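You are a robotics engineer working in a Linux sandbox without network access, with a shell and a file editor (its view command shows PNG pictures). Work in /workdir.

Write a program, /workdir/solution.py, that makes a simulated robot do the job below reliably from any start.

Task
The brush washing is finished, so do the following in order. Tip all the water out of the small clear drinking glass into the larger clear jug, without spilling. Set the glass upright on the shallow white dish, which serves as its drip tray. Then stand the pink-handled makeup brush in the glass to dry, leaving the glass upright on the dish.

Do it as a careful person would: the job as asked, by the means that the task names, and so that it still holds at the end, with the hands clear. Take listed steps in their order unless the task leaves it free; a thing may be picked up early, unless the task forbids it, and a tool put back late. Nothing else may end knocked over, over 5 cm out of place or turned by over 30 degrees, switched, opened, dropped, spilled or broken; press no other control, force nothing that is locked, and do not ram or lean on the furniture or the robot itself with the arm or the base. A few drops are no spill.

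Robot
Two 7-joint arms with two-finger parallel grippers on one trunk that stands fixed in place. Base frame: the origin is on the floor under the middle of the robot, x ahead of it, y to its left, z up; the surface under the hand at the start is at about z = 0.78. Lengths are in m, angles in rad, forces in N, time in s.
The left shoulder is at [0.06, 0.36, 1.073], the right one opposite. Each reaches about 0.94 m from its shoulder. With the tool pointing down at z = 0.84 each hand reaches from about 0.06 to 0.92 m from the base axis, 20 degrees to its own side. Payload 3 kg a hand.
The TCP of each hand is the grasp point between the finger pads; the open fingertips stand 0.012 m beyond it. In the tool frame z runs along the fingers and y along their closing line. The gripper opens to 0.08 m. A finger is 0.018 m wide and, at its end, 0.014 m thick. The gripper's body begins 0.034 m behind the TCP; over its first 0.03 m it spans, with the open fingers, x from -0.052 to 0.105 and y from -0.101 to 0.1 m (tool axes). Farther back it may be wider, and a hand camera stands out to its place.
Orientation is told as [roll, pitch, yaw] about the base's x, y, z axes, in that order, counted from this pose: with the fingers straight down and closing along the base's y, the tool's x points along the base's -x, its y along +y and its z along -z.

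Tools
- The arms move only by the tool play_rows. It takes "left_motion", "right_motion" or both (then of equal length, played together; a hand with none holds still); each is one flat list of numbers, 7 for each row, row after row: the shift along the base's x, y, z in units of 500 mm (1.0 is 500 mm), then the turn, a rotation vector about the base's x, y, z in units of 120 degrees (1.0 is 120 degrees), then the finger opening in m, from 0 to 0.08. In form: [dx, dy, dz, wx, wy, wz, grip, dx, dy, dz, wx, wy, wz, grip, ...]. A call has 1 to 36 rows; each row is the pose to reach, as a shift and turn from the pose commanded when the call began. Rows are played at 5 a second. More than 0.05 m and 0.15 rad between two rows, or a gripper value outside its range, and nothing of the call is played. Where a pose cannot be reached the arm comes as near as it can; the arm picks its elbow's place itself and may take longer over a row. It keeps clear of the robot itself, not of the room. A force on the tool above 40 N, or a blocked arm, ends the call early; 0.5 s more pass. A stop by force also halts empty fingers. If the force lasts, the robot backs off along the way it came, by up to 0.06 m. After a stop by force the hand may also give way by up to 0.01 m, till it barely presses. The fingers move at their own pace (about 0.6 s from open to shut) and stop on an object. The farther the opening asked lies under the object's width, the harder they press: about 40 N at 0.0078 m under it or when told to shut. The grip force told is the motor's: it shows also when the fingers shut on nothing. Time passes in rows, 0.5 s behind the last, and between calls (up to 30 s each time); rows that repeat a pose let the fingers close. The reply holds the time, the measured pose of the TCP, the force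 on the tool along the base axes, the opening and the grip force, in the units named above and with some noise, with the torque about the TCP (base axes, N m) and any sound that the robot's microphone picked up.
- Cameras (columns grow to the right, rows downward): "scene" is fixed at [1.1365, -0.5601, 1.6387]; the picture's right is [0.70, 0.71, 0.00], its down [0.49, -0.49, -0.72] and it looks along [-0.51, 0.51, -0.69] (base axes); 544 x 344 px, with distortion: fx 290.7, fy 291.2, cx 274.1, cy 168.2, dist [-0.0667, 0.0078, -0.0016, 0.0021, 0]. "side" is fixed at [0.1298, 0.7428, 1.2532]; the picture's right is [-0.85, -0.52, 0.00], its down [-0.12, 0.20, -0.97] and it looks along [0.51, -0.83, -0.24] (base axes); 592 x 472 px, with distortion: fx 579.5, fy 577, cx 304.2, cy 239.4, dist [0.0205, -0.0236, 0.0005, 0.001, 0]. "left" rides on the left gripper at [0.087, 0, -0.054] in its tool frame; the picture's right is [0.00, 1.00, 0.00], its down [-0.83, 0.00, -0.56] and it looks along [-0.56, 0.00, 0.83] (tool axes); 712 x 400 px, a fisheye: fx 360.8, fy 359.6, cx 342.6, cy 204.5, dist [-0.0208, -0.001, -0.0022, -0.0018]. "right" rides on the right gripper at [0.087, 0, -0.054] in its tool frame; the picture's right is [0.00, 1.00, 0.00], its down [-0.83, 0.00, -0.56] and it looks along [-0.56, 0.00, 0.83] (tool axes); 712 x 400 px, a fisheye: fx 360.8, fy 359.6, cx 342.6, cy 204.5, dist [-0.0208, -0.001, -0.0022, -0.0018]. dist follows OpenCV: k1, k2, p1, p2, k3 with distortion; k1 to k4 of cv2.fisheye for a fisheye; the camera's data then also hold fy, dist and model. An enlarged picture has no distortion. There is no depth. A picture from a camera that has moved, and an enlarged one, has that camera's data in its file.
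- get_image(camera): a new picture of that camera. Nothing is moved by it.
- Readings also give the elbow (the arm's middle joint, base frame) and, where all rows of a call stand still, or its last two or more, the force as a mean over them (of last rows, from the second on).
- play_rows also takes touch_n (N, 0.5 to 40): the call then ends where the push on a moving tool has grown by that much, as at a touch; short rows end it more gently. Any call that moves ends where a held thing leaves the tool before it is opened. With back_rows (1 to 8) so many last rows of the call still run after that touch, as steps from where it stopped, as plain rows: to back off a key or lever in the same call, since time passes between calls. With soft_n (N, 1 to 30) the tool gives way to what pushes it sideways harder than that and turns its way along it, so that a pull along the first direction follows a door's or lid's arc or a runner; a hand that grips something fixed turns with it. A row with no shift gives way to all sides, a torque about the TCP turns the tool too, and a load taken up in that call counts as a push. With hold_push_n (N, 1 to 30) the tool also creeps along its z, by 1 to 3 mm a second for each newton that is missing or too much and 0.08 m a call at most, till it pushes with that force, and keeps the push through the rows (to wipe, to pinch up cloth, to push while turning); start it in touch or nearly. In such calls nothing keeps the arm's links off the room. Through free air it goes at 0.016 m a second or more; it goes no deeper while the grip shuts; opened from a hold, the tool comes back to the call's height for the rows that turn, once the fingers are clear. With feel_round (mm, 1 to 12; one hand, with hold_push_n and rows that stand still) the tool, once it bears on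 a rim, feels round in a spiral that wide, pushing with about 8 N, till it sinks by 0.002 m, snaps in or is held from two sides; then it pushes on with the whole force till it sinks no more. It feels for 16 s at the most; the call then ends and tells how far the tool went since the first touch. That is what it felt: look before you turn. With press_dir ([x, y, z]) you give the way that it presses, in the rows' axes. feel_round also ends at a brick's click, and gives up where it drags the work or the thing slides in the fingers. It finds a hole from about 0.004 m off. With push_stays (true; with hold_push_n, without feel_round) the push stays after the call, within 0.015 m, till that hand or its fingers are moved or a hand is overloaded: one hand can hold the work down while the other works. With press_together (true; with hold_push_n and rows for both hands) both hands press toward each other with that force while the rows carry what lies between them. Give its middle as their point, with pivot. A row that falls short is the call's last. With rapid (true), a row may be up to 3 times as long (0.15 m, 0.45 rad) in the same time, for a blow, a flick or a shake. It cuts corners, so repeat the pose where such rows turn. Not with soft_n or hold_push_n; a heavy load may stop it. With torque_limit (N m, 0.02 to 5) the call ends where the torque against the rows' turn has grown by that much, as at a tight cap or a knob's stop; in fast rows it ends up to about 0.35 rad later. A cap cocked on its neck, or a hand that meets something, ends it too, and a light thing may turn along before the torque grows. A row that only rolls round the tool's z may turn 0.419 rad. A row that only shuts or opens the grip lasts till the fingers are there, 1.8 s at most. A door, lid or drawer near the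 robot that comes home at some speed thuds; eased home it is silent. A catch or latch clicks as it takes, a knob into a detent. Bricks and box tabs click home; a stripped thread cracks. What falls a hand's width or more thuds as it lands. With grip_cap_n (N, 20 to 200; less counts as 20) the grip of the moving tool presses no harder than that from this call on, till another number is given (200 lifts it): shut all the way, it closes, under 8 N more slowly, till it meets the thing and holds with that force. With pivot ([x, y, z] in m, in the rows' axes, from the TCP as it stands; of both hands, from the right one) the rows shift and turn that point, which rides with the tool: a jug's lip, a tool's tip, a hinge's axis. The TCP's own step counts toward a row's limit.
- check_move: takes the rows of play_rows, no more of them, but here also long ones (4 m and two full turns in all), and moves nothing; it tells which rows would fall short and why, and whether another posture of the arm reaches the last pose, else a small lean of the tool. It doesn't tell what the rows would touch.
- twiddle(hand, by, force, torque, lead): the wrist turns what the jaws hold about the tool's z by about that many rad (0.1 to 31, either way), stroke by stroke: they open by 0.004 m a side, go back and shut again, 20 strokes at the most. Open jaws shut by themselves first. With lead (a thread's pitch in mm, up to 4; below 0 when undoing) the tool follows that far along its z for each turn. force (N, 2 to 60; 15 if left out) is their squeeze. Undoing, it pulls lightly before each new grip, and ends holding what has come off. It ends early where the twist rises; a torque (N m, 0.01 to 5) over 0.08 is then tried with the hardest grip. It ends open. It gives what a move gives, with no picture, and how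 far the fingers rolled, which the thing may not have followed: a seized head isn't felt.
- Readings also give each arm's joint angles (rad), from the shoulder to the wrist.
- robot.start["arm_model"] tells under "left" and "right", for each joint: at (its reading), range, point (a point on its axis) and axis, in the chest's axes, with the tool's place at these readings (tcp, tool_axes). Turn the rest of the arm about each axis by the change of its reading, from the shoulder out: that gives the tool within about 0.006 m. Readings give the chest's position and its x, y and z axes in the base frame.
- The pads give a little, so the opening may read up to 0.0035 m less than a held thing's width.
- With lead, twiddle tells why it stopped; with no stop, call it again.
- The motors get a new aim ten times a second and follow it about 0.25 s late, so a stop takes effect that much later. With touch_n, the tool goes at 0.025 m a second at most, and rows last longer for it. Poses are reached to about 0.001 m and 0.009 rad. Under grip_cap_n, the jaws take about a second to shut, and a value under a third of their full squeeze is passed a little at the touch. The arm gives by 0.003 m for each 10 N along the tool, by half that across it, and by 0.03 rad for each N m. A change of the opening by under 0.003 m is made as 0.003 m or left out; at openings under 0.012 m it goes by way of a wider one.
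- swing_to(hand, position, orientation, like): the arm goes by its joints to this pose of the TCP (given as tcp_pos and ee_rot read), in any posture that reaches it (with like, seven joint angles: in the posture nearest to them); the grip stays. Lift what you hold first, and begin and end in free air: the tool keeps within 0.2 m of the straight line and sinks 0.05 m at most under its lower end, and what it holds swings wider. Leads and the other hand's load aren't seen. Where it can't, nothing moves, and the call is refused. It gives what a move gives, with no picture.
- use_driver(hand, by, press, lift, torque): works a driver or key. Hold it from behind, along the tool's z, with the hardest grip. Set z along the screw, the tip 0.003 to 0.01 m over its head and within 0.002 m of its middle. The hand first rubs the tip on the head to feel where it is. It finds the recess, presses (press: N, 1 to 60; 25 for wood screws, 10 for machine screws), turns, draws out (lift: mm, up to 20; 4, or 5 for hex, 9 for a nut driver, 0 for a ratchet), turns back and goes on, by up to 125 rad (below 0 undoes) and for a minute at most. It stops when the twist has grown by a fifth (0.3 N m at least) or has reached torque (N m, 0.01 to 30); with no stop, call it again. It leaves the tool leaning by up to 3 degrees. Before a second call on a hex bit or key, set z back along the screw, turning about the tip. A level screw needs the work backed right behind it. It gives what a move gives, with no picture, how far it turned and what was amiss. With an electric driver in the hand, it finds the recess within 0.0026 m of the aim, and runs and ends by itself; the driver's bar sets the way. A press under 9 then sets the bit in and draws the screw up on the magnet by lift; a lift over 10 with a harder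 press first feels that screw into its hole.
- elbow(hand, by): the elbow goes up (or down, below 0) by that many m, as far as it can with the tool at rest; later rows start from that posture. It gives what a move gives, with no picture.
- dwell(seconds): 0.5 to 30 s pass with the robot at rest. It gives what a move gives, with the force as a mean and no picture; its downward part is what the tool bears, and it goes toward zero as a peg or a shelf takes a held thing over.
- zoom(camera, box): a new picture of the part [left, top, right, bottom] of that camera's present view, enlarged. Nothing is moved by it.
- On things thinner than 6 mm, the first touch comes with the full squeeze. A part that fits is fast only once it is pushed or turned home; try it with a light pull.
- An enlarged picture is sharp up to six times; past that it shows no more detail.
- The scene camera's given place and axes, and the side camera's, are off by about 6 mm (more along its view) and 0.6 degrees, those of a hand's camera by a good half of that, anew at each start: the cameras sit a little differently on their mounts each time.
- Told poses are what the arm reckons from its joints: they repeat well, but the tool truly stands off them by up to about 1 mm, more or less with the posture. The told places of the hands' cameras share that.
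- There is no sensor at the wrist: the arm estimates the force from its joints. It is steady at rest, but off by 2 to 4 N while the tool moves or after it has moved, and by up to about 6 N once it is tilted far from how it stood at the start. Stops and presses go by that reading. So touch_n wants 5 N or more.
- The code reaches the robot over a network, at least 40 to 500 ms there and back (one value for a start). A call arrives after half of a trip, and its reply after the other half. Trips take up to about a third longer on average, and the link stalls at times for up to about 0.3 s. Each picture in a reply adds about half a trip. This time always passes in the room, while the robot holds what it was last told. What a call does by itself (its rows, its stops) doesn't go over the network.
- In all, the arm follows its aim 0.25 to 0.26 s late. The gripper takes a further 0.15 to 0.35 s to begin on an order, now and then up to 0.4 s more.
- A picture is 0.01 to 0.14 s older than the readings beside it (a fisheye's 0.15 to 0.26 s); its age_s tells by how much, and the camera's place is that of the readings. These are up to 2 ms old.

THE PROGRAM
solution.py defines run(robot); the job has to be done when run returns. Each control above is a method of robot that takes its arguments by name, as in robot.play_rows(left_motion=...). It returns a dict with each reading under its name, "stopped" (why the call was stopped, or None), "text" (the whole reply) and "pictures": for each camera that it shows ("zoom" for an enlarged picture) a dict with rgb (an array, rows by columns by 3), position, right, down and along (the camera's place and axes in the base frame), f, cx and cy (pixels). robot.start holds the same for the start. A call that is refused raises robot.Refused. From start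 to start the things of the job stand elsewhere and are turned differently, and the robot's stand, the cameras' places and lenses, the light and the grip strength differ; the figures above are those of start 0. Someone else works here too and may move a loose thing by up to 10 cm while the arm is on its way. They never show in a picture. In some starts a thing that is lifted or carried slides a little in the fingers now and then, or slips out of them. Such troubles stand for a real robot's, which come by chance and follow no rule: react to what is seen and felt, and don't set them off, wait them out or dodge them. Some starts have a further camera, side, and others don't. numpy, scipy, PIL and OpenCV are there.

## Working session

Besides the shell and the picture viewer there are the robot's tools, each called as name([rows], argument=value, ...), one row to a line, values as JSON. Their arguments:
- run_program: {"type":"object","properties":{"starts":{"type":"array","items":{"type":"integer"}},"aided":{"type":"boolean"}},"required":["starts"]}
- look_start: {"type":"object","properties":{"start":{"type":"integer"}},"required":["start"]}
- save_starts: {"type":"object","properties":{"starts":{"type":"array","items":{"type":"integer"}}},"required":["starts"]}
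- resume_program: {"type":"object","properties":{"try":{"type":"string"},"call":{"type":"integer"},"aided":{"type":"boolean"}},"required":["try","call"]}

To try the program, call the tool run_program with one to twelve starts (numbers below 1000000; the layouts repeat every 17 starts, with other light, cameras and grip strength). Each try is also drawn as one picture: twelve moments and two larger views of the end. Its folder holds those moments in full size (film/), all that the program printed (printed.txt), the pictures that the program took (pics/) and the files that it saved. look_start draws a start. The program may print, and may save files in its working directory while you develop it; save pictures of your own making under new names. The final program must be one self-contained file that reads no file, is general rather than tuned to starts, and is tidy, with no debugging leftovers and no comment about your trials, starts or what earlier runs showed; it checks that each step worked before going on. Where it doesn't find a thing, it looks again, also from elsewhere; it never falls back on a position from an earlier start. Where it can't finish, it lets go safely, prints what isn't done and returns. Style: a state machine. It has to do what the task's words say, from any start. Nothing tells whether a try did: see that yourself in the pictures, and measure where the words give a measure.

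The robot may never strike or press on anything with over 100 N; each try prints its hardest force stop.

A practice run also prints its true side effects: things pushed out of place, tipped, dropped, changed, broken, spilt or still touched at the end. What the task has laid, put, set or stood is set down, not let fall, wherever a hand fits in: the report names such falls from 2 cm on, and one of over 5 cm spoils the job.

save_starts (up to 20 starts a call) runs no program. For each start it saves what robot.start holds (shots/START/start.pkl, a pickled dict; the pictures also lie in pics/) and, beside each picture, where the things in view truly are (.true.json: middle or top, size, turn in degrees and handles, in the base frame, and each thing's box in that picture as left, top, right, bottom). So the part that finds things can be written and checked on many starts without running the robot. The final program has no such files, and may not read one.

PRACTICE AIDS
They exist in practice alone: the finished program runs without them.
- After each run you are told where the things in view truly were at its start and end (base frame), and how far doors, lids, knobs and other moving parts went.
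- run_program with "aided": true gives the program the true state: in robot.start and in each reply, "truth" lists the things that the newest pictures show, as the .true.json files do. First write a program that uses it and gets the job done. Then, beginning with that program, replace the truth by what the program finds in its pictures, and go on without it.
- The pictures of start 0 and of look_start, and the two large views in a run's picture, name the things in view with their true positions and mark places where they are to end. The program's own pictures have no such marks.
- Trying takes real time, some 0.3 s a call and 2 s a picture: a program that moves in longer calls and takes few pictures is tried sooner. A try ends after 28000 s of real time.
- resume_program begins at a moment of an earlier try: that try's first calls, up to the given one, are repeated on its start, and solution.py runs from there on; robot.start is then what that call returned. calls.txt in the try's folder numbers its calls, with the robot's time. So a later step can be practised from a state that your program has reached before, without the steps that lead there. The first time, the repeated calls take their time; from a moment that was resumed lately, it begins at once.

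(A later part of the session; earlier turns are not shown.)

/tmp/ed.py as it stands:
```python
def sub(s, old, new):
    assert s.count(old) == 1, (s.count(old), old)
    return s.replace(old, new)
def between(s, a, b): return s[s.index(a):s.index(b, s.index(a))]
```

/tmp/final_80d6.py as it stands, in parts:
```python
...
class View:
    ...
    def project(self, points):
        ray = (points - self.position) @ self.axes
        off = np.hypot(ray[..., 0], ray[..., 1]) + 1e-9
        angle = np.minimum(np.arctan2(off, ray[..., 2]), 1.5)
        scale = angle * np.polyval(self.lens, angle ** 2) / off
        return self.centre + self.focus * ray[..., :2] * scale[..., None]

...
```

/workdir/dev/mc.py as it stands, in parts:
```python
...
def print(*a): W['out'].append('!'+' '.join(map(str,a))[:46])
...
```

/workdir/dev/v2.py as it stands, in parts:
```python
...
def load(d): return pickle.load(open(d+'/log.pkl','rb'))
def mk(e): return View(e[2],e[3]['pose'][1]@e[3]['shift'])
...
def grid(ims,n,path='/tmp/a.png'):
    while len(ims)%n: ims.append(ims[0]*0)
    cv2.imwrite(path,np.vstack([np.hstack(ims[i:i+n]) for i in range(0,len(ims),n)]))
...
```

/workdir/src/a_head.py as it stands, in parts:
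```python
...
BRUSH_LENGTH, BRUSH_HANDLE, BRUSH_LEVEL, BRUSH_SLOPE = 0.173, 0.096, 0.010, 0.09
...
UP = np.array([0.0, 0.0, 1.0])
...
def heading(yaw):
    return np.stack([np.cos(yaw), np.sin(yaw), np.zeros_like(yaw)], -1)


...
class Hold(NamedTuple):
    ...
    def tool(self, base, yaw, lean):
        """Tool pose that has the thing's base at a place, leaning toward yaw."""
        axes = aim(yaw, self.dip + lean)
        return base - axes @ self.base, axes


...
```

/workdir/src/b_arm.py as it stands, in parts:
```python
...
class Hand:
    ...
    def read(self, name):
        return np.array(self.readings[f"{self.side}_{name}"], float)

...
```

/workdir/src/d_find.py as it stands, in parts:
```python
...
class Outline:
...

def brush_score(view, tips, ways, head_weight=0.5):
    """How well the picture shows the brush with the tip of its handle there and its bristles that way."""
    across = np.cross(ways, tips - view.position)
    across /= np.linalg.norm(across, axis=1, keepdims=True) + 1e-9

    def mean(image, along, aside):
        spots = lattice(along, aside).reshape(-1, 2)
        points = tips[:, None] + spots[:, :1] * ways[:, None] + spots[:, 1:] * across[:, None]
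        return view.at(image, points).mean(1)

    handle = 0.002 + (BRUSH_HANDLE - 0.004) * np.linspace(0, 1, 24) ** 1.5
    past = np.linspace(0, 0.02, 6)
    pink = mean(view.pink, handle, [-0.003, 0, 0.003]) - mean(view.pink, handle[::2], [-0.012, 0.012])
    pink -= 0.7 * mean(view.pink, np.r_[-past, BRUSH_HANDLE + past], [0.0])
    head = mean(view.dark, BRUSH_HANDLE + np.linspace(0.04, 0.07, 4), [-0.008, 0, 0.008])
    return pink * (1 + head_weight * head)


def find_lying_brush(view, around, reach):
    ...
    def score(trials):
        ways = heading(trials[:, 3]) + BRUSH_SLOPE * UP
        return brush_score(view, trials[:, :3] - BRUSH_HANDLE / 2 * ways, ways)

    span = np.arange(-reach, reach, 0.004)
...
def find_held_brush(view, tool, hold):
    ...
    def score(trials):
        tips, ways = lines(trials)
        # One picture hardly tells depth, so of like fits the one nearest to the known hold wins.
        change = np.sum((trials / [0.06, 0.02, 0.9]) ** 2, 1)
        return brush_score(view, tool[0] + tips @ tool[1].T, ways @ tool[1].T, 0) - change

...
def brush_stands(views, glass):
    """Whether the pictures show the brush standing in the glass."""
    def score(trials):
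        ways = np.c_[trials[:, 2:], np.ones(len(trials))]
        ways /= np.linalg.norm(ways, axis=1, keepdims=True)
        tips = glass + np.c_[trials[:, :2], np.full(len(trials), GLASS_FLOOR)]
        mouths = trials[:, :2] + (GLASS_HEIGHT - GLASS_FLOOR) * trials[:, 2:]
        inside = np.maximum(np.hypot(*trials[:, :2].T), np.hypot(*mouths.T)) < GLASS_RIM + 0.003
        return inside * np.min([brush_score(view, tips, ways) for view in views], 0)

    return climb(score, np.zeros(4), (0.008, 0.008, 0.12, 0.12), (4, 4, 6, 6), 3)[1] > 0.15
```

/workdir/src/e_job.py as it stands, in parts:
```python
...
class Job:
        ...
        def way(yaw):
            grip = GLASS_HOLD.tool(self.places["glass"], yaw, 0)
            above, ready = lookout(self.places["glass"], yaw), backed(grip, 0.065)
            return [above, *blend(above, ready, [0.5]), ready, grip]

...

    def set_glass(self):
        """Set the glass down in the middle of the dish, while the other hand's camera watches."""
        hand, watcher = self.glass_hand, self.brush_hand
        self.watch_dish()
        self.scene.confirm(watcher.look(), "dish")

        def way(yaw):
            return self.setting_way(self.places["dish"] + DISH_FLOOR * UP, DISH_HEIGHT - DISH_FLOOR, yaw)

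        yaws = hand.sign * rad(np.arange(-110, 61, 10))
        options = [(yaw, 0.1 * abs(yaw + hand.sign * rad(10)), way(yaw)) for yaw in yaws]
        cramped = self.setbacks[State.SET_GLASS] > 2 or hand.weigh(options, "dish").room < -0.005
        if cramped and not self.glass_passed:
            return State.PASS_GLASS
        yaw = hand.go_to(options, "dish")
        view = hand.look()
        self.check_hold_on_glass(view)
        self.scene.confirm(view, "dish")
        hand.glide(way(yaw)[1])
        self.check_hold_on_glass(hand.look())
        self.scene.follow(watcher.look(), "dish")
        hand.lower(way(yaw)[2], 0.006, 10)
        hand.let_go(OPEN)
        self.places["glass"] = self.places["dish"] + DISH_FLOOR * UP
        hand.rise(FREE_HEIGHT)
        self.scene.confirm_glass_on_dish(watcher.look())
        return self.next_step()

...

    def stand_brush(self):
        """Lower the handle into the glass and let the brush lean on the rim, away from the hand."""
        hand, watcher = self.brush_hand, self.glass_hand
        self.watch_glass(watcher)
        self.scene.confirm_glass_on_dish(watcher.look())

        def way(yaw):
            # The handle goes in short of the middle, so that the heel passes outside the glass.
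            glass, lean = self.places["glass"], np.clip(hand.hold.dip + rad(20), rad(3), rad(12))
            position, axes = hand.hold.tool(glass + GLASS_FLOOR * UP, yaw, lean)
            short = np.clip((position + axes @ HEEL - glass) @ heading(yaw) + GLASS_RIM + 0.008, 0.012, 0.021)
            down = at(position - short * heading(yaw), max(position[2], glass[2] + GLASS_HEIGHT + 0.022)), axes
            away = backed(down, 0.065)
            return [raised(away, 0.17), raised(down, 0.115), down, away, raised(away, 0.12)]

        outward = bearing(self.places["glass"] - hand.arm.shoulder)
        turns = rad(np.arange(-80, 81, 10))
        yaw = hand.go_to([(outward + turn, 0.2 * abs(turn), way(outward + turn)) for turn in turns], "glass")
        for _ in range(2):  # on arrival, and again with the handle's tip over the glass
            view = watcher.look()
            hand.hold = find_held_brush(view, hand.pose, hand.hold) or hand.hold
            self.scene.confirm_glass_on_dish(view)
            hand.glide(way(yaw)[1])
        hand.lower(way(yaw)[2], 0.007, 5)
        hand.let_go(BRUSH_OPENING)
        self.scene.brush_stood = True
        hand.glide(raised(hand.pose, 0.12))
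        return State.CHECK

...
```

```bash
cd /workdir && cat src/b_arm.py; cat dev/hooks.py dev/v2.py; sed -n 236,268p src/e_job.py
```

```text
# ---------------------------------------------------------------------------------------------
# Arm model and planning
# ---------------------------------------------------------------------------------------------

# Balls (x, y, z, radius in the tool frame) that cover gripper, camera and wrist.
HAND_BALLS = np.array(
    [(0, y, -0.055, 0.022) for y in (-0.082, -0.04, 0, 0.04, 0.082)]
    + [(0, y, -0.08, 0.03) for y in (-0.075, -0.03, 0.03, 0.075)]
    + [(-0.035, 0, -0.062, 0.02), (0.087, 0, -0.054, 0.018)]
    + [(0, y, -0.125, 0.03) for y in (-0.065, 0.065)]
    + [(0, y, -0.012, 0.013) for y in (-0.05, 0.05)]
    + [(0, 0, z, 0.047) for z in (-0.14, -0.18, -0.22, -0.25)])
HEEL = np.array([-0.052, 0.0, -0.044])  # front corner of the gripper's body, opposite the camera
NO_LOAD = np.zeros((0, 4))
LEAST_ROOM = -0.02  # the balls and the obstacles are drawn generously


class Arm:
    """Kinematics of one arm, for many postures at once."""

    def __init__(self, model, chest, chest_axes):
        self.zero = np.array(model["at"])
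        self.low, self.high = np.array(model["range"]).T
        self.points = chest + np.array(model["point"]) @ chest_axes
        self.axes = np.array([unit(a) for a in model["axis"]]) @ chest_axes
        self.tcp = chest + np.array(model["tcp"]) @ chest_axes
        self.tool = Rotation.from_matrix((np.array(model["tool_axes"]) @ chest_axes).T).as_matrix()
        self.skews = np.array([np.cross(np.eye(3), a) for a in self.axes])
        self.shoulder, elbow, wrist = self.points[[0, 3, 4]]
        fore = self.axes[4] * np.sign(self.axes[4] @ (wrist - elbow))
        side = -self.axes[5] * np.sign(self.shoulder[1])  # the forearms curve round the inside of the wrists
        self.link_balls = [
            (2, (self.shoulder + elbow) / 2, 0.08), (3, elbow + 0.045 * self.axes[3], 0.07),
            (3, elbow - 0.045 * self.axes[3], 0.07), (3, wrist - 0.33 * fore, 0.07),
            (4, wrist - 0.24 * fore, 0.062), (4, wrist - 0.16 * fore + 0.05 * side, 0.045),
            (4, wrist - 0.09 * fore + 0.08 * side, 0.04), (4, wrist + 0.08 * side, 0.052),
            (4, wrist, 0.056)]

    def frames(self, q):
        """How each link is turned and shifted from the model's posture."""
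        change = np.atleast_2d(q) - self.zero
        turn, shift = np.tile(np.eye(3), (len(change), 1, 1)), np.zeros((len(change), 3))
        turns, shifts = [], []
        for angle, skew, point in zip(change.T[..., None, None], self.skews, self.points):
            joint = np.eye(3) + np.sin(angle) * skew + (1 - np.cos(angle)) * (skew @ skew)
            shift = shift + np.einsum("nij,nj->ni", turn, point - joint @ point)
            turn = turn @ joint
            turns.append(turn)
            shifts.append(shift)
        return np.stack(turns, 1), np.stack(shifts, 1)

    def forward(self, q):
        """Tool positions, tool axes and Jacobians."""
        turns, shifts = self.frames(q)
        tcp = turns[:, 6] @ self.tcp + shifts[:, 6]
        axes = np.einsum("nkij,kj->nki", turns, self.axes)
        points = np.einsum("nkij,kj->nki", turns, self.points) + shifts
        jacobian = np.concatenate([np.cross(axes, tcp[:, None] - points), axes], 2)
        return tcp, turns[:, 6] @ self.tool, jacobian.transpose(0, 2, 1)

    def pose(self, q):
        position, axes, _ = self.forward(q)
        return position[0], axes[0]

    def solve(self, q, position, axes, rounds):
        """Postures near q that reach the poses by least joint motion, and by how much they miss."""
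        q = np.array(np.atleast_2d(q), float)
        low, high = self.low + 0.03, self.high - 0.03
        weight = np.array([1, 1, 1, 0.3, 0.3, 0.3])
        for left in range(rounds, -1, -1):
            now, now_axes, jacobian = self.forward(q)
            miss = np.c_[position - now, turn_between(now_axes, axes)] * weight
            if not left:
                return q, np.linalg.norm(miss, axis=1)
            free = np.ones(q.shape, bool)
            for _ in range(2):
                j = jacobian * weight[:, None] * free[:, None]
                jt = j.transpose(0, 2, 1)
                step = (jt @ np.linalg.solve(j @ jt + 1e-4 * np.eye(6), miss[..., None]))[..., 0]
                free &= ~(((q <= low) & (step < 0)) | ((q >= high) & (step > 0)))
            step *= np.minimum(1, 0.4 / (np.abs(step).max(1, keepdims=True) + 1e-9))
            q = np.clip(q + step, low, high)

    def balls(self, q, load=NO_LOAD):
        """Centres and radii of the balls that cover the links, then the hand and its load."""
        tool_balls = [(6, self.tcp + self.tool @ b[:3], b[3]) for b in np.r_[HAND_BALLS, load]]
        links, centres, radii = map(np.array, zip(*self.link_balls, *tool_balls))
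        turns, shifts = self.frames(q)
        return np.einsum("nkij,kj->nki", turns[:, links], centres) + shifts[:, links], radii


def gap_to_post(centres, radii, post):
    """Least distance of each set of balls from an upright cylinder (x, y, radius, top)."""
    out = np.hypot(centres[..., 0] - post[0], centres[..., 1] - post[1]) - post[2]
    over = centres[..., 2] - post[3]
    gap = np.hypot(np.maximum(out, 0), np.maximum(over, 0)) + np.minimum(np.maximum(out, over), 0)
    return (gap - radii).min(-1)


class Choice(NamedTuple):
    """A way to do a step: its least clearance, its label and the arm's posture at its first pose."""
    room: float = -np.inf
    label: object = None
    posture: np.ndarray = None


class Planner:
    """Chooses among ways to do a step, for one arm, with the other arm where it is now."""

    def __init__(self, arm, q, other, other_q, posts, clutter):
        self.arm, self.q, self.posts, self.clutter = arm, q, posts, clutter
        self.bases = [(*a.shoulder[:2], 0.11, a.shoulder[2] + 0.08) for a in (arm, other)]
        centres, self.other_radii = other.balls(other_q)
        self.other_centres = centres[0]

    def room(self, q, load=NO_LOAD):
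        """Least clearance of each posture from the table, the things and the robot."""
        centres, radii = self.arm.balls(q, load)
        links = len(self.arm.link_balls)
        gaps = [(centres[:, :links, 2] - radii[:links]).min(1) - TABLE]
        gaps += [gap_to_post(centres, radii, post) for post in self.posts]
        # The heights of the clutter are guessed, so it weighs against a way but never rules it out.
        gaps += [np.maximum(gap_to_post(centres, radii, post), -0.015) for post in self.clutter]
        gaps += [gap_to_post(centres[:, 5:], radii[5:], base) - 0.02 for base in self.bases]
        between = np.linalg.norm(centres[:, :, None] - self.other_centres, axis=-1)
        gaps.append((between - radii[:, None] - self.other_radii).min((1, 2)) - 0.04)
        return np.min(gaps, 0)

    def choose(self, options, from_here):
        """Pick the best of the options (label, cost, key poses).

        The arm follows the key poses in straight lines, from its present posture or from any.
        """
        arm = self.arm
        ways = [way if from_here else way[::-1] for _, _, way in options]
        paths = [[way[0]] for way in ways]
        for k in range(len(ways[0]) - 1):
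            n = max(steps_between(way[k], way[k + 1], 0.05, 0.2) for way in ways)
            for path, way in zip(paths, ways):
                path += blend(way[k], way[k + 1], np.arange(1, n + 1) / n)
        places = np.array([[pose[0] for pose in path] for path in paths])
        axes = np.array([[pose[1] for pose in path] for path in paths])

        seeds = self.q[None]
        if not from_here:
            count = max(30, 600 // len(options))
            spread = np.random.default_rng(0).uniform(arm.low, arm.high, (count, 7))
            seeds = np.r_[seeds, spread * [0.5, 0.7, 0.4, 1, 1, 1, 1]]
        which = np.repeat(np.arange(len(options)), len(seeds))
        q = np.tile(seeds, (len(options), 1))
        room, slack, elbow = np.full((3, len(q)), np.inf)
        for k in range(places.shape[1]):
            q, miss = arm.solve(q, places[which, k], axes[which, k], 3 if k else 30)
            good = miss < 0.002
            if not good.any():
                return Choice()
            q, which, room, slack, elbow = (a[good] for a in (q, which, room, slack, elbow))
            room = np.minimum(room, self.room(q))
            stretch = q[:, 3:4] - 0.45
            slack = np.minimum(slack, np.c_[q - arm.low, arm.high - q, stretch].min(1))
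            elbow = np.minimum(elbow, arm.balls(q)[0][:, 1:3, 2].mean(1) - arm.shoulder[2])

        cost = np.array([option[1] for option in options])[which]
        cost = cost + 40 * np.maximum(0.04 - room, 0) + 60 * np.maximum(0.005 - room, 0)
        cost += 2 * np.maximum(0.35 - slack, 0) + 4 * np.maximum(0.17 - elbow, 0)
        if not from_here:
            cost += 0.05 * np.abs(q - self.q).sum(1) + 0.15 * np.abs(q[:, 2])
        cost[room < LEAST_ROOM] = np.inf
        best = int(np.argmin(cost))
        self.report = (cost[best], room[best], slack[best], elbow[best])  #DEV
        return Choice(room[best], options[which[best]][0], self.q if from_here else q[best])

    def route(self, goal, load):
        """Postures that lead to the goal by the joints, lifted where the way would hang low."""
        hops = int(np.ceil(np.abs(goal - self.q).max() / 1.3))
        best_room, best_stops = -np.inf, None
        for lift in (0.0, 0.06, 0.12, 0.2, 0.3):
            stops = np.linspace(self.q, goal, max(hops, 3 if lift else 1) + 1)
            if lift:
                places, axes, _ = self.arm.forward(stops[1:-1])
                stops[1:-1] = self.arm.solve(stops[1:-1], places + lift * UP, axes, 20)[0]
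            way = np.concatenate([np.linspace(a, b, 12) for a, b in zip(stops, stops[1:])])
            centres, radii = self.arm.balls(way, load)
            height = (centres[..., 2] - radii).min(1) - TABLE - JUG_HEIGHT
            room = np.minimum(height, self.room(way, load))
            if room.min() > best_room + 0.005:
                best_room, best_stops = room.min(), stops[1:]
            if best_room > min(0.04, room[0] - 0.01, room[-1] - 0.01):
                break
        return best_stops


# ---------------------------------------------------------------------------------------------
# Moving and sensing
# ---------------------------------------------------------------------------------------------

OPEN = 0.08
GENTLE = 0.018  # length of a row with water in the glass


class Setback(Exception):
    """A step did not work out as planned."""


class Hand:
    """One arm with its gripper and camera. Both hands share the newest readings and the scene."""

    def __init__(self, robot, side, readings, scene):
        self.robot, self.side, self.readings, self.scene = robot, side, readings, scene
        self.arm = Arm(robot.start["arm_model"][side], np.array(robot.start["chest position"]),
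                       np.array(robot.start["chest axes"]))
        self.sign = 1 if side == "left" else -1
        self.other = None
        self.opening = OPEN
        self.hold = self.taken_at = None
        self.mount_errors = []

    def call(self, control, **arguments):
        try:
            reply = getattr(self.robot, control)(**arguments)
        except self.robot.Refused as refusal:
            raise Setback(f"{control} was refused: {refusal}") from None
        self.readings.update(reply)
        return reply

    def read(self, name):
        return np.array(self.readings[f"{self.side}_{name}"], float)

    @property
    def pose(self):
        return self.read("tcp_pos"), Rotation.from_euler("xyz", self.read("ee_rot")).as_matrix() @ FINGERS_DOWN

    def look(self):
        picture = self.call("get_image", camera=self.side)["pictures"][self.side]
        if self.opening == OPEN and len(self.mount_errors) < 4:
            self.mount_errors.append(mount_error(View(picture, 0), self.pose))
        return View(picture, self.pose[1] @ np.median(self.mount_errors, 0))

    def planner(self, posts=(), clutter=()):
        return Planner(self.arm, self.read("joint angles"), self.other.arm, self.other.read("joint angles"),
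                       posts, clutter)

    def weigh(self, options, target=None, from_here=False):
        """The best of the options. Only the thing named as target may be touched."""
        planner = self.planner(self.scene.posts(but=target), self.scene.clutter_near(options[0][2]))
        return planner.choose(options, from_here)

    def plan(self, options, target=None, from_here=False):
        choice = self.weigh(options, target, from_here)
        if choice.room < LEAST_ROOM:
            self.scene.forget(target)  # it may have been mistaken, so it is looked for anew
            raise Setback(f"the {self.side} arm has no free way")
        return choice

    def go_to(self, options, target=None):
        """Go by the joints, through free air, to the first pose of the best option. Returns its label."""
        _, label, posture = self.plan(options, target)
        if np.abs(posture - self.read("joint angles")).max() < 0.1:
            self.glide(self.arm.pose(posture))
            return label
        for stop in self.planner(self.scene.posts()).route(posture, self.hold.balls if self.hold else NO_LOAD):
            self.swing(stop)
        return label

    def swing(self, posture, halvings=3):
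        """Swing to the posture, in shorter stages if the robot finds no way in one."""
        position, axes = self.arm.pose(posture)
        angles = Rotation.from_matrix(axes @ FINGERS_DOWN).as_euler("xyz")
        try:
            self.call("swing_to", hand=self.side, position=position.tolist(), orientation=angles.tolist(),
                      like=posture.tolist())
        except Setback:
            if not halvings:
                raise
            self.swing((self.read("joint angles") + posture) / 2, halvings - 1)
            self.swing(posture, halvings - 1)
        self.expect((position, axes))

    def play(self, poses, **options):
        """Play the poses as rows. Tells whether they ran to their end."""
        for first in range(0, len(poses), 36):
            here, axes = self.pose
            rows = [np.r_[(p - here) / 0.5, turn_between(axes, r) / rad(120), self.opening]
                    for p, r in poses[first:first + 36]]
            motion = {f"{self.side}_motion": np.concatenate(rows).tolist()}
            if self.call("play_rows", **motion, **options)["stopped"]:
                return False
        return True

    def expect(self, goal, within=0.01):
        if self.readings["stopped"]:
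            raise Setback(self.readings["stopped"])
        if steps_between(self.pose, goal, within, 6 * within) > 1:
            raise Setback(f"the {self.side} hand fell short of its goal")

    def glide(self, goal, step=0.025, within=0.01):
        """Go to the pose in a straight line, easing in and out."""
        n = steps_between(self.pose, goal, step, 3.4 * step)
        self.play(blend(self.pose, goal, (1 - np.cos(np.pi * np.arange(1, n + 1) / n)) / 2))
        self.expect(goal, within)

    def feel(self, goal, step, force):
        """Go slowly toward the pose until something is touched. Tells how much of the way is left."""
        n = steps_between(self.pose, goal, step, 0.05)
        self.play(blend(self.pose, goal, np.arange(1, n + 1) / n), touch_n=force)
        return float(np.linalg.norm(self.pose[0] - goal[0]))

    def rise(self, height):
        position, axes = self.pose
        if position[2] < height - 0.01:
            self.glide((at(position, height), axes), GENTLE, 0.04)

    def lift(self, height):
        """Take a load off the table, slowly and evenly."""
        goal = at(self.pose[0], height), self.pose[1]
        self.play(blend(self.pose, goal, np.arange(1, 37) / 36))
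        self.expect(goal, 0.04)

    def fingers(self, opening, **options):
        self.opening = opening
        self.play([self.pose] * 2, **options)

    @property
    def grips(self):
        """Whether something is between the shut fingers."""
        return self.read("grip_width") > 0.005 and self.read("grip_force") > 5

    def take(self, hold, force, widths):
        """Shut the fingers on a thing that is as wide as expected, or let go of it again."""
        opening = self.opening
        self.fingers(0, grip_cap_n=force)
        if not (self.grips and widths[0] < self.read("grip_width") < widths[1]):
            self.let_go(opening)
            raise Setback(f"the {self.side} hand got no proper grip")
        self.hold, self.taken_at = hold, self.pose

    def lower(self, goal, past, force):
        """Let the held thing down till it bears, at most so far past the goal."""
        self.feel(raised(goal, 0.012), 0.005, 10)
        if self.feel(raised(goal, -past), 0.0015, force) > past + 0.004 and self.grips:
            self.feel(raised(goal, -past), 0.001, force)
        if not self.grips or self.pose[0][2] > goal[0][2] + 0.012:
            raise Setback(f"the {self.side} hand's load did not come down on its place")

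    def let_go(self, opening):
        self.fingers(opening)
        self.hold = None
        self.glide(backed(self.pose, 0.065), 0.012)




def dip_of(axes):
    return np.arctan2(-axes[2, 2], axes[2, 0])


import pickle, sys, time, traceback
np.set_printoptions(precision=4, suppress=True, linewidth=220)
_LOG, _TXT = [], []
def _say(*a): _TXT.append(' '.join(str(x) for x in a))
def _where():
    f = sys._getframe(2)
    while f and f.f_code.co_name not in [s.name.lower() for s in State]: f = f.f_back
    return f.f_code.co_name if f else '?'
_count = Counter(); _JOB = []
def _wrap(owner, name, after):
    old = owner[name] if isinstance(owner, dict) else getattr(owner, name)
    def new(*a, **k):
        r = old(*a, **k); after(r, *a, **k); return r
    if isinstance(owner, dict): owner[name] = new
    else: setattr(owner, name, new)
def _truth(rd):
    T = {}
    for t in rd.get('truth') or []:
        if t['name'] in ('rinse glass', 'water jug', 'trinket dish'): T[t['name']] = dict(t)
        if t['name'] == 'makeup brush': T.setdefault('brushes', []).append(dict(t))
    return T
_T = {}
def _look(v, h):
    st = _where(); _count[st, h.side] += 1; name = f"{st}_{h.side[0].upper()}{_count[st, h.side]}"
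    _T.update(_truth(h.readings)); sc = h.scene
    _LOG.append((name, h.side, h.readings['pictures'][h.side], dict(T=dict(_T), pose=h.pose, other=h.other.pose, shift=np.median(h.mount_errors, 0), places=dict(sc.places), hold=h.hold and tuple(h.hold), ohold=h.other.hold and tuple(h.other.hold))))
    _say('LOOK', name, 't', h.readings['time'], h.pose[0], 'w', h.read('grip_width'), 'F', h.read('ft_force'), 'q', h.read('joint angles'))
_wrap(Hand, 'look', _look)
def _err(name, place):
    t = _T.get({'jug': 'water jug', 'glass': 'rinse glass', 'dish': 'trinket dish'}.get(name))
    if not t: return ''
    c = np.array(t['centre']) - (.0135 * heading(rad(t['yaw'])) if name == 'jug' else 0)
    return f"err {((place - c)[:2] * 1e3).round(1)}"
_wrap(Scene, 'find', lambda r, s, v, name, around, reach: _say('   find', name, reach, f'{r.clarity:.2f}', r.place, '' if r.way is None else np.degrees(bearing(r.way)).round(1), f'd {apart(r.place, around) * 1e3:.1f}' if reach < .3 else '', _err(name, r.place)))
_wrap(Planner, 'choose', lambda r, s, *a: _say('   plan', r.label if not isinstance(r.label, float) else np.degrees(r.label).round(), r.posture, np.array(getattr(s, 'report', 0)), len(s.clutter)))
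def _hold(r, v, tool, h, *a):
    e = ''
    if r and r.radius > .03 and 'rinse glass' in _T:
        t = _T['rinse glass']; e = f"err {((tool[0] + tool[1] @ (r.base + .0477 * r.up) - t['centre']) @ tool[1] * 1e3).round(1)} tilt {np.degrees(dip_of(tool[1]) - r.dip):.1f} true {t['tilt']}"
    _say('   held', r and ((r.base - h.base) * 1e3).round(1), r and ((r.top - h.top) * 1e3).round(1), r and np.degrees([r.dip - h.dip, r.dip]).round(1), e)
_wrap(globals(), 'find_held_glass', _hold); _wrap(globals(), 'find_held_brush', _hold)
for _n in ('water_tint', 'brush_stands', 'find_handle'): _wrap(globals(), _n, lambda r, *a, _n=_n: _say('  ', _n, r))
_wrap(Hand, 'feel', lambda r, h, *a: _say('   feel left', round(r, 4), 'F', h.read('ft_force'), (h.readings['stopped'] or '')[:100]))
_wrap(Hand, 'fingers', lambda r, h, *a, **k: _say('   fingers', h.read('grip_width'), h.read('grip_force')))
_print = print
def print(*a): _print(*a); _say('PRINT', *a)
def run(robot):
    try: Job(robot).run()
    except Exception: _say(traceback.format_exc()); raise
    finally:
        pickle.dump(_LOG, open('log.pkl', 'wb')); open('dbg.txt', 'w').write('\n'.join(_TXT) + '\n')
import pickle,glob,os,sys,numpy as np
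np.set_printoptions(precision=4,suppress=True,linewidth=200)
for f in ('a_head','c_view','d_find','b_arm','e_job'): exec(open(f'/workdir/src/{f}.py').read())
def load(d): return pickle.load(open(d+'/log.pkl','rb'))
def mk(e): return View(e[2],e[3]['pose'][1]@e[3]['shift'])
def looks(name,pat):
    for d in sorted(sum((glob.glob('/workdir/runs/'+p) for p in pat.split()),[])):
        for e in load(d):
            if e[0]==name: yield d.split('/')[-1],mk(e),e[3]
def grid(ims,n,path='/tmp/a.png'):
    while len(ims)%n: ims.append(ims[0]*0)
    cv2.imwrite(path,np.vstack([np.hstack(ims[i:i+n]) for i in range(0,len(ims),n)]))
def arms(s):
    st=pickle.load(open(f'/workdir/shots/{s}/start.pkl','rb'))
    return [Arm(st['arm_model'][k],np.array(st['chest position']),np.array(st['chest axes'])) for k in ('left','right')]
                options.append((yaw, abs(aside), [viewing(point, turned, dip - CAMERA_SLANT, distance)]))
        hand.go_to(options)

    def watch_dish(self):
        self.watch(self.brush_hand, self.places["dish"], rad(54), 0.445)

    def watch_glass(self, hand):
        self.watch(hand, self.places["glass"] + 0.11 * UP, rad(38), 0.42)

    def step_aside(self, hand):
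        """Take the hand out of the other one's way and view."""
        hand.go_to([(None, 0, [raised(lookout((x, 0.42 * hand.sign), 0.0), 0.1)]) for x in (0.6, 0.65, 0.7)])

    def survey(self):
        """Look down from one station after another: till all is seen clearly, or from all after a setback."""
        seen = {name: [] for name in self.missing()}
        if self.glass_hand.hold and self.scene.poured:
            self.step_aside(self.glass_hand)
        views = []
        for station in SURVEY_STATIONS:
            hand = self.hand_near(station)
            options = [(None, 0, [(at(station, SURVEY_HEIGHT), aim(np.pi, rad(80)))])]
            if hand.hold or hand.weigh(options).room < 0:
                continue
            hand.go_to(options)
            views.append(hand.look())
            ahead = np.add(station, (0.14, 0))
            for name in THINGS:
                if name in seen:
                    seen[name].append(self.scene.search(views[-1], name, ahead, self.setbacks[State.SURVEY]))
                    best = best_borne_out(seen[name])
                    if best.clarity > LEAST_CLARITY:
                        self.scene.note(name, best)
```

```bash
cd /workdir && export OMP_NUM_THREADS=1 OPENBLAS_NUM_THREADS=1 && ls runs | tail -8 && grep -n "check\|brush_stands\|PRINT" runs/056_start213/dbg.txt | head -20 && cat > /tmp/c1.py <<'E'
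exec(open('/workdir/dev/v2.py').read())
L=load('/workdir/runs/056_start213')
es=[e for e in L if e[0].startswith('check')]
ims=[]
for e in es:
    v=mk(e); print(e[0], e[3]['places'], e[3]['T'].get('brushes'))
    g=e[3]['places']['glass']
    c=v.project(g+0.1*UP).astype(int)
    x0,y0=max(c[0]-110,0),max(c[1]-110,0)
    crop=lambda im: cv2.resize(im[y0:y0+220,x0:x0+220],(550,550),interpolation=cv2.INTER_CUBIC)
    ims+= [crop(v.rgb[...,::-1]).clip(0,255).astype(np.uint8), crop(np.dstack([v.pink*255]*3)).clip(0,255).astype(np.uint8), crop(np.dstack([v.dark*255]*3)).clip(0,255).astype(np.uint8)]
grid(ims,3)
E
python /tmp/c1.py
```

```text
053_start216
054_start207
055_start220
056_start13
056_start207
056_start213
056_start216
056_start220
74:PRINT TAKE_GLASS: the glass has slid in the fingers
186:LOOK check_L1 t 225.2 [ 0.3133 -0.0298  1.1324] w 0.0801 F [-1.  -0.6 -0.2] q [ 1.112 -0.449 -0.141  2.457  0.087  0.838 -0.464]
188:LOOK check_R1 t 228.3 [ 0.3034 -0.5371  1.0658] w 0.0478 F [ 2.3 -0.1  1.3] q [-1.318  0.012  0.182  2.391  0.716  2.091  0.461]
189:   brush_stands False
190:PRINT CHECK: the brush does not stand in the glass
220:PRINT SURVEY: not found: brush
249:PRINT SURVEY: not found: brush
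278:PRINT SURVEY: not found: brush
307:PRINT SURVEY: not found: brush
336:PRINT SURVEY: not found: brush
337:PRINT Not done: standing the brush in the glass
check_L1 {'jug': array([0.3735, 0.1291, 0.78  ]), 'dish': array([ 0.3527, -0.2567,  0.78  ]), 'glass': array([ 0.353 , -0.2578,  0.788 ])} [{'name': 'makeup brush', 'centre': [0.349, -0.249, 0.871], 'size': [0.173, 0.031, 0.031], 'yaw': 99.0, 'tilt': 56, 'foot_top_z': [0.79, 0.952]}, {'name': 'makeup brush', 'centre': [0.64, -0.03, 0.796], 'size': [0.173, 0.031, 0.031], 'yaw': 176.0, 'tilt': 0, 'foot_top_z': [0.78, 0.811]}]
check_R1 {'jug': array([0.3735, 0.1291, 0.78  ]), 'dish': array([ 0.3527, -0.2567,  0.78  ]), 'glass': array([ 0.353 , -0.2578,  0.788 ])} [{'name': 'makeup brush', 'centre': [0.349, -0.249, 0.871], 'size': [0.173, 0.031, 0.031], 'yaw': 99.0, 'tilt': 56, 'foot_top_z': [0.79, 0.952]}]
```

View /tmp/a.png

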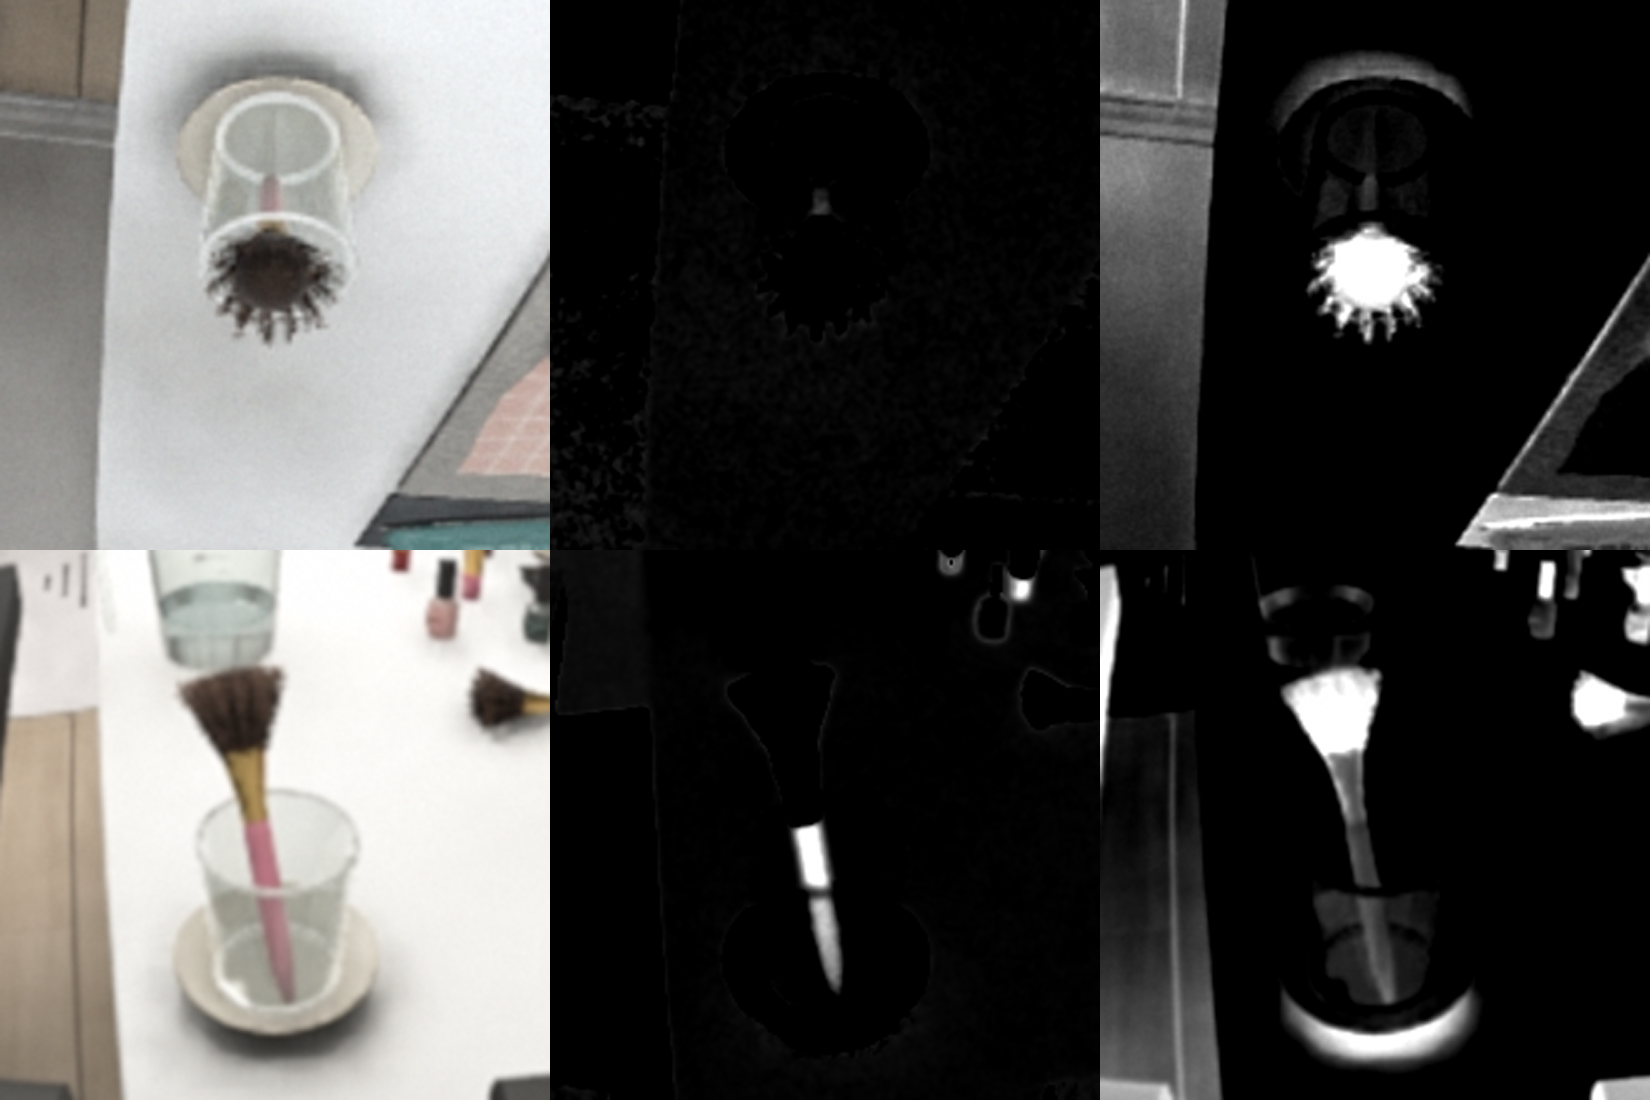

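```bash
cd /workdir && export OMP_NUM_THREADS=1 OPENBLAS_NUM_THREADS=1 && cat > /tmp/e1.py <<'E'
exec(open('/tmp/ed.py').read())
p='/workdir/src/d_find.py'; s=open(p).read()
s=sub(s,'''def brush_score(view, tips, ways, head_weight=0.5):
    """How well the picture shows the brush with the tip of its handle there and its bristles that way."""''','''def brush_signs(view, tips, ways):
    """How well the picture shows the handle, and the bristles, of a brush with its tip there and lying that way."""''')
s=sub(s,'''    head = mean(view.dark, BRUSH_HANDLE + np.linspace(0.04, 0.07, 4), [-0.008, 0, 0.008])
    return pink * (1 + head_weight * head)
''','''    return pink, mean(view.dark, BRUSH_HANDLE + np.linspace(0.04, 0.07, 4), [-0.008, 0, 0.008])
''')
s=sub(s,'''        return brush_score(view, trials[:, :3] - BRUSH_HANDLE / 2 * ways, ways)
''','''        handle, bristles = brush_signs(view, trials[:, :3] - BRUSH_HANDLE / 2 * ways, ways)
        return handle * (1 + 0.5 * bristles)
''')
s=sub(s,'''        return brush_score(view, tool[0] + tips @ tool[1].T, ways @ tool[1].T, 0) - change''','''        return brush_signs(view, tool[0] + tips @ tool[1].T, ways @ tool[1].T)[0] - change''')
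s=sub(s,'''        return inside * np.min([brush_score(view, tips, ways) for view in views], 0)
''','''        handles, bristles = zip(*[brush_signs(view, tips, ways) for view in views])
        # The bristles hide the handle from a camera that the brush leans toward.
        return inside * np.max(handles, 0) * np.min(bristles, 0)
''')
s=sub(s,"(4, 4, 6, 6), 3)[1] > 0.15","(4, 4, 6, 6), 3)[1] > 0.2")
open(p,'w').write(s)
E
python /tmp/e1.py && cat > /tmp/c2.py <<'E'
exec(open('/workdir/dev/v2.py').read())
src=open('/workdir/src/d_find.py').read().replace("3)[1] > 0.2","3)[1]"); exec(src)
for d in sorted(glob.glob('/workdir/runs/0*')):
    if not os.path.exists(d+'/log.pkl'): continue
    try: L=load(d)
    except Exception as ex: continue
    es=[e for e in L if e[0] in('check_L1','check_R1')]
    if len(es)<2 or 'shift' not in es[0][3]: continue
    g=es[0][3]['places'].get('glass')
    if g is None: continue
    vs=[mk(e) for e in es]
    neg=[e for e in L if e[0].startswith('stand_brush')][:1]+[e for e in L if e[0].startswith('set_glass')][-1:]
    n=brush_stands([mk(e) for e in neg],g) if len(neg)==2 else None
    n2=max(brush_stands(vs,g+0.07*heading(a)) for a in (0.,1.57,3.14,4.7))
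    print(d[-14:], round(brush_stands(vs,g),2), 'neg',n and round(n,2), round(n2,2), [b['tilt'] for b in es[0][3]['T'].get('brushes',[])])
E
timeout 500 python /tmp/c2.py
```

```text
uns/013_start0 0.81 neg 0.0 0.03 [55, 0]
uns/013_start1 0.21 neg 0.0 0.23 [57, 0]
uns/014_start2 0.8 neg 0.0 0.01 [55, 0]
uns/014_start3 0.74 neg 0.0 0.01 [58, 0]
uns/014_start7 0.83 neg 0.0 0.16 [55, 0]
uns/014_start9 0.82 neg 0.0 0.02 [55, 0]
uns/017_start4 0.81 neg 0.0 0.2 [56, 0]
uns/017_start5 0.86 neg 0.0 0.1 [59, 0]
uns/017_start6 0.7 neg 0.0 0.21 [58, 0]
uns/020_start1 0.82 neg 0.0 0.01 [55, 0]
ns/020_start13 0.56 neg 0.0 0.07 [58, 0]
ns/020_start14 0.53 neg 0.0 0.44 [56, 0]
uns/020_start2 0.84 neg 0.0 0.01 [60, 0]
uns/020_start5 0.86 neg 0.0 0.08 [56, 0]
uns/020_start9 0.81 neg 0.0 0.04 [55]
ns/021_start10 0.82 neg 0.0 0.01 [56, 0]
ns/021_start11 0.83 neg 0.0 0.04 [84, 0]
ns/021_start16 0.78 neg 0.0 0.02 [55, 0]
uns/021_start7 0.82 neg 0.0 0.03 [58, 0]
uns/021_start8 0.79 neg 0.0 0.02 [58, 0]
s/023_start102 0.8 neg 0.0 0.04 []
s/023_start105 0.78 neg 0.0 0.02 []
s/023_start109 0.83 neg 0.0 0.02 []
s/023_start110 0.88 neg 0.0 0.02 []
s/023_start112 0.81 neg 0.0 0.01 []
s/023_start113 0.84 neg 0.0 0.14 []
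s/023_start114 0.84 neg 0.0 0.02 []
s/023_start115 0.67 neg -0.0 0.02 []
s/023_start117 0.84 neg 0.0 0.02 []
s/023_start118 0.85 neg 0.0 0.01 []
ns/024_start13 0.61 neg 0.0 0.01 [55, 0]
uns/024_start4 0.82 neg 0.0 0.06 [55, 0]
uns/024_start7 0.72 neg 0.0 0.02 [57, 0]
uns/024_start8 0.77 neg 0.0 0.04 [62, 0]
uns/025_start2 0.83 neg 0.0 0.01 [57, 0]
uns/025_start8 0.82 neg 0.0 0.13 [55, 0]
ns/026_start12 0.84 neg 0.0 0.02 [56, 0]
uns/026_start5 0.83 neg 0.0 0.21 [65, 0]
uns/026_start9 0.81 neg 0.0 0.04 [56, 0]
ns/027_start14 0.54 neg 0.0 0.02 [64, 0]
ns/027_start16 0.56 neg 0.0 0.34 [55, 0]
uns/027_start2 0.63 neg 0.0 0.25 [58, 0]
uns/027_start4 0.54 neg 0.0 0.05 [56, 0]
uns/027_start7 0.62 neg 0.0 0.25 [55, 0]
ns/028_start11 0.68 neg 0.0 0.24 [57, 0]
ns/028_start26 0.6 neg 0.0 0.23 [55]
ns/028_start43 0.67 neg 0.0 0.25 [101]
uns/028_start9 0.62 neg 0.0 0.24 [55, 0]
ns/056_start13 0.69 neg 0.0 0.21 [55, 0]
s/056_start207 0.58 neg 0.0 0.05 [56, 0]
s/056_start213 0.52 neg 0.0 0.24 [56, 0]
s/056_start216 0.6 neg -0.0 0.22 [56, 0]
s/056_start220 0.64 neg 0.0 0.28 [56, 0]
```

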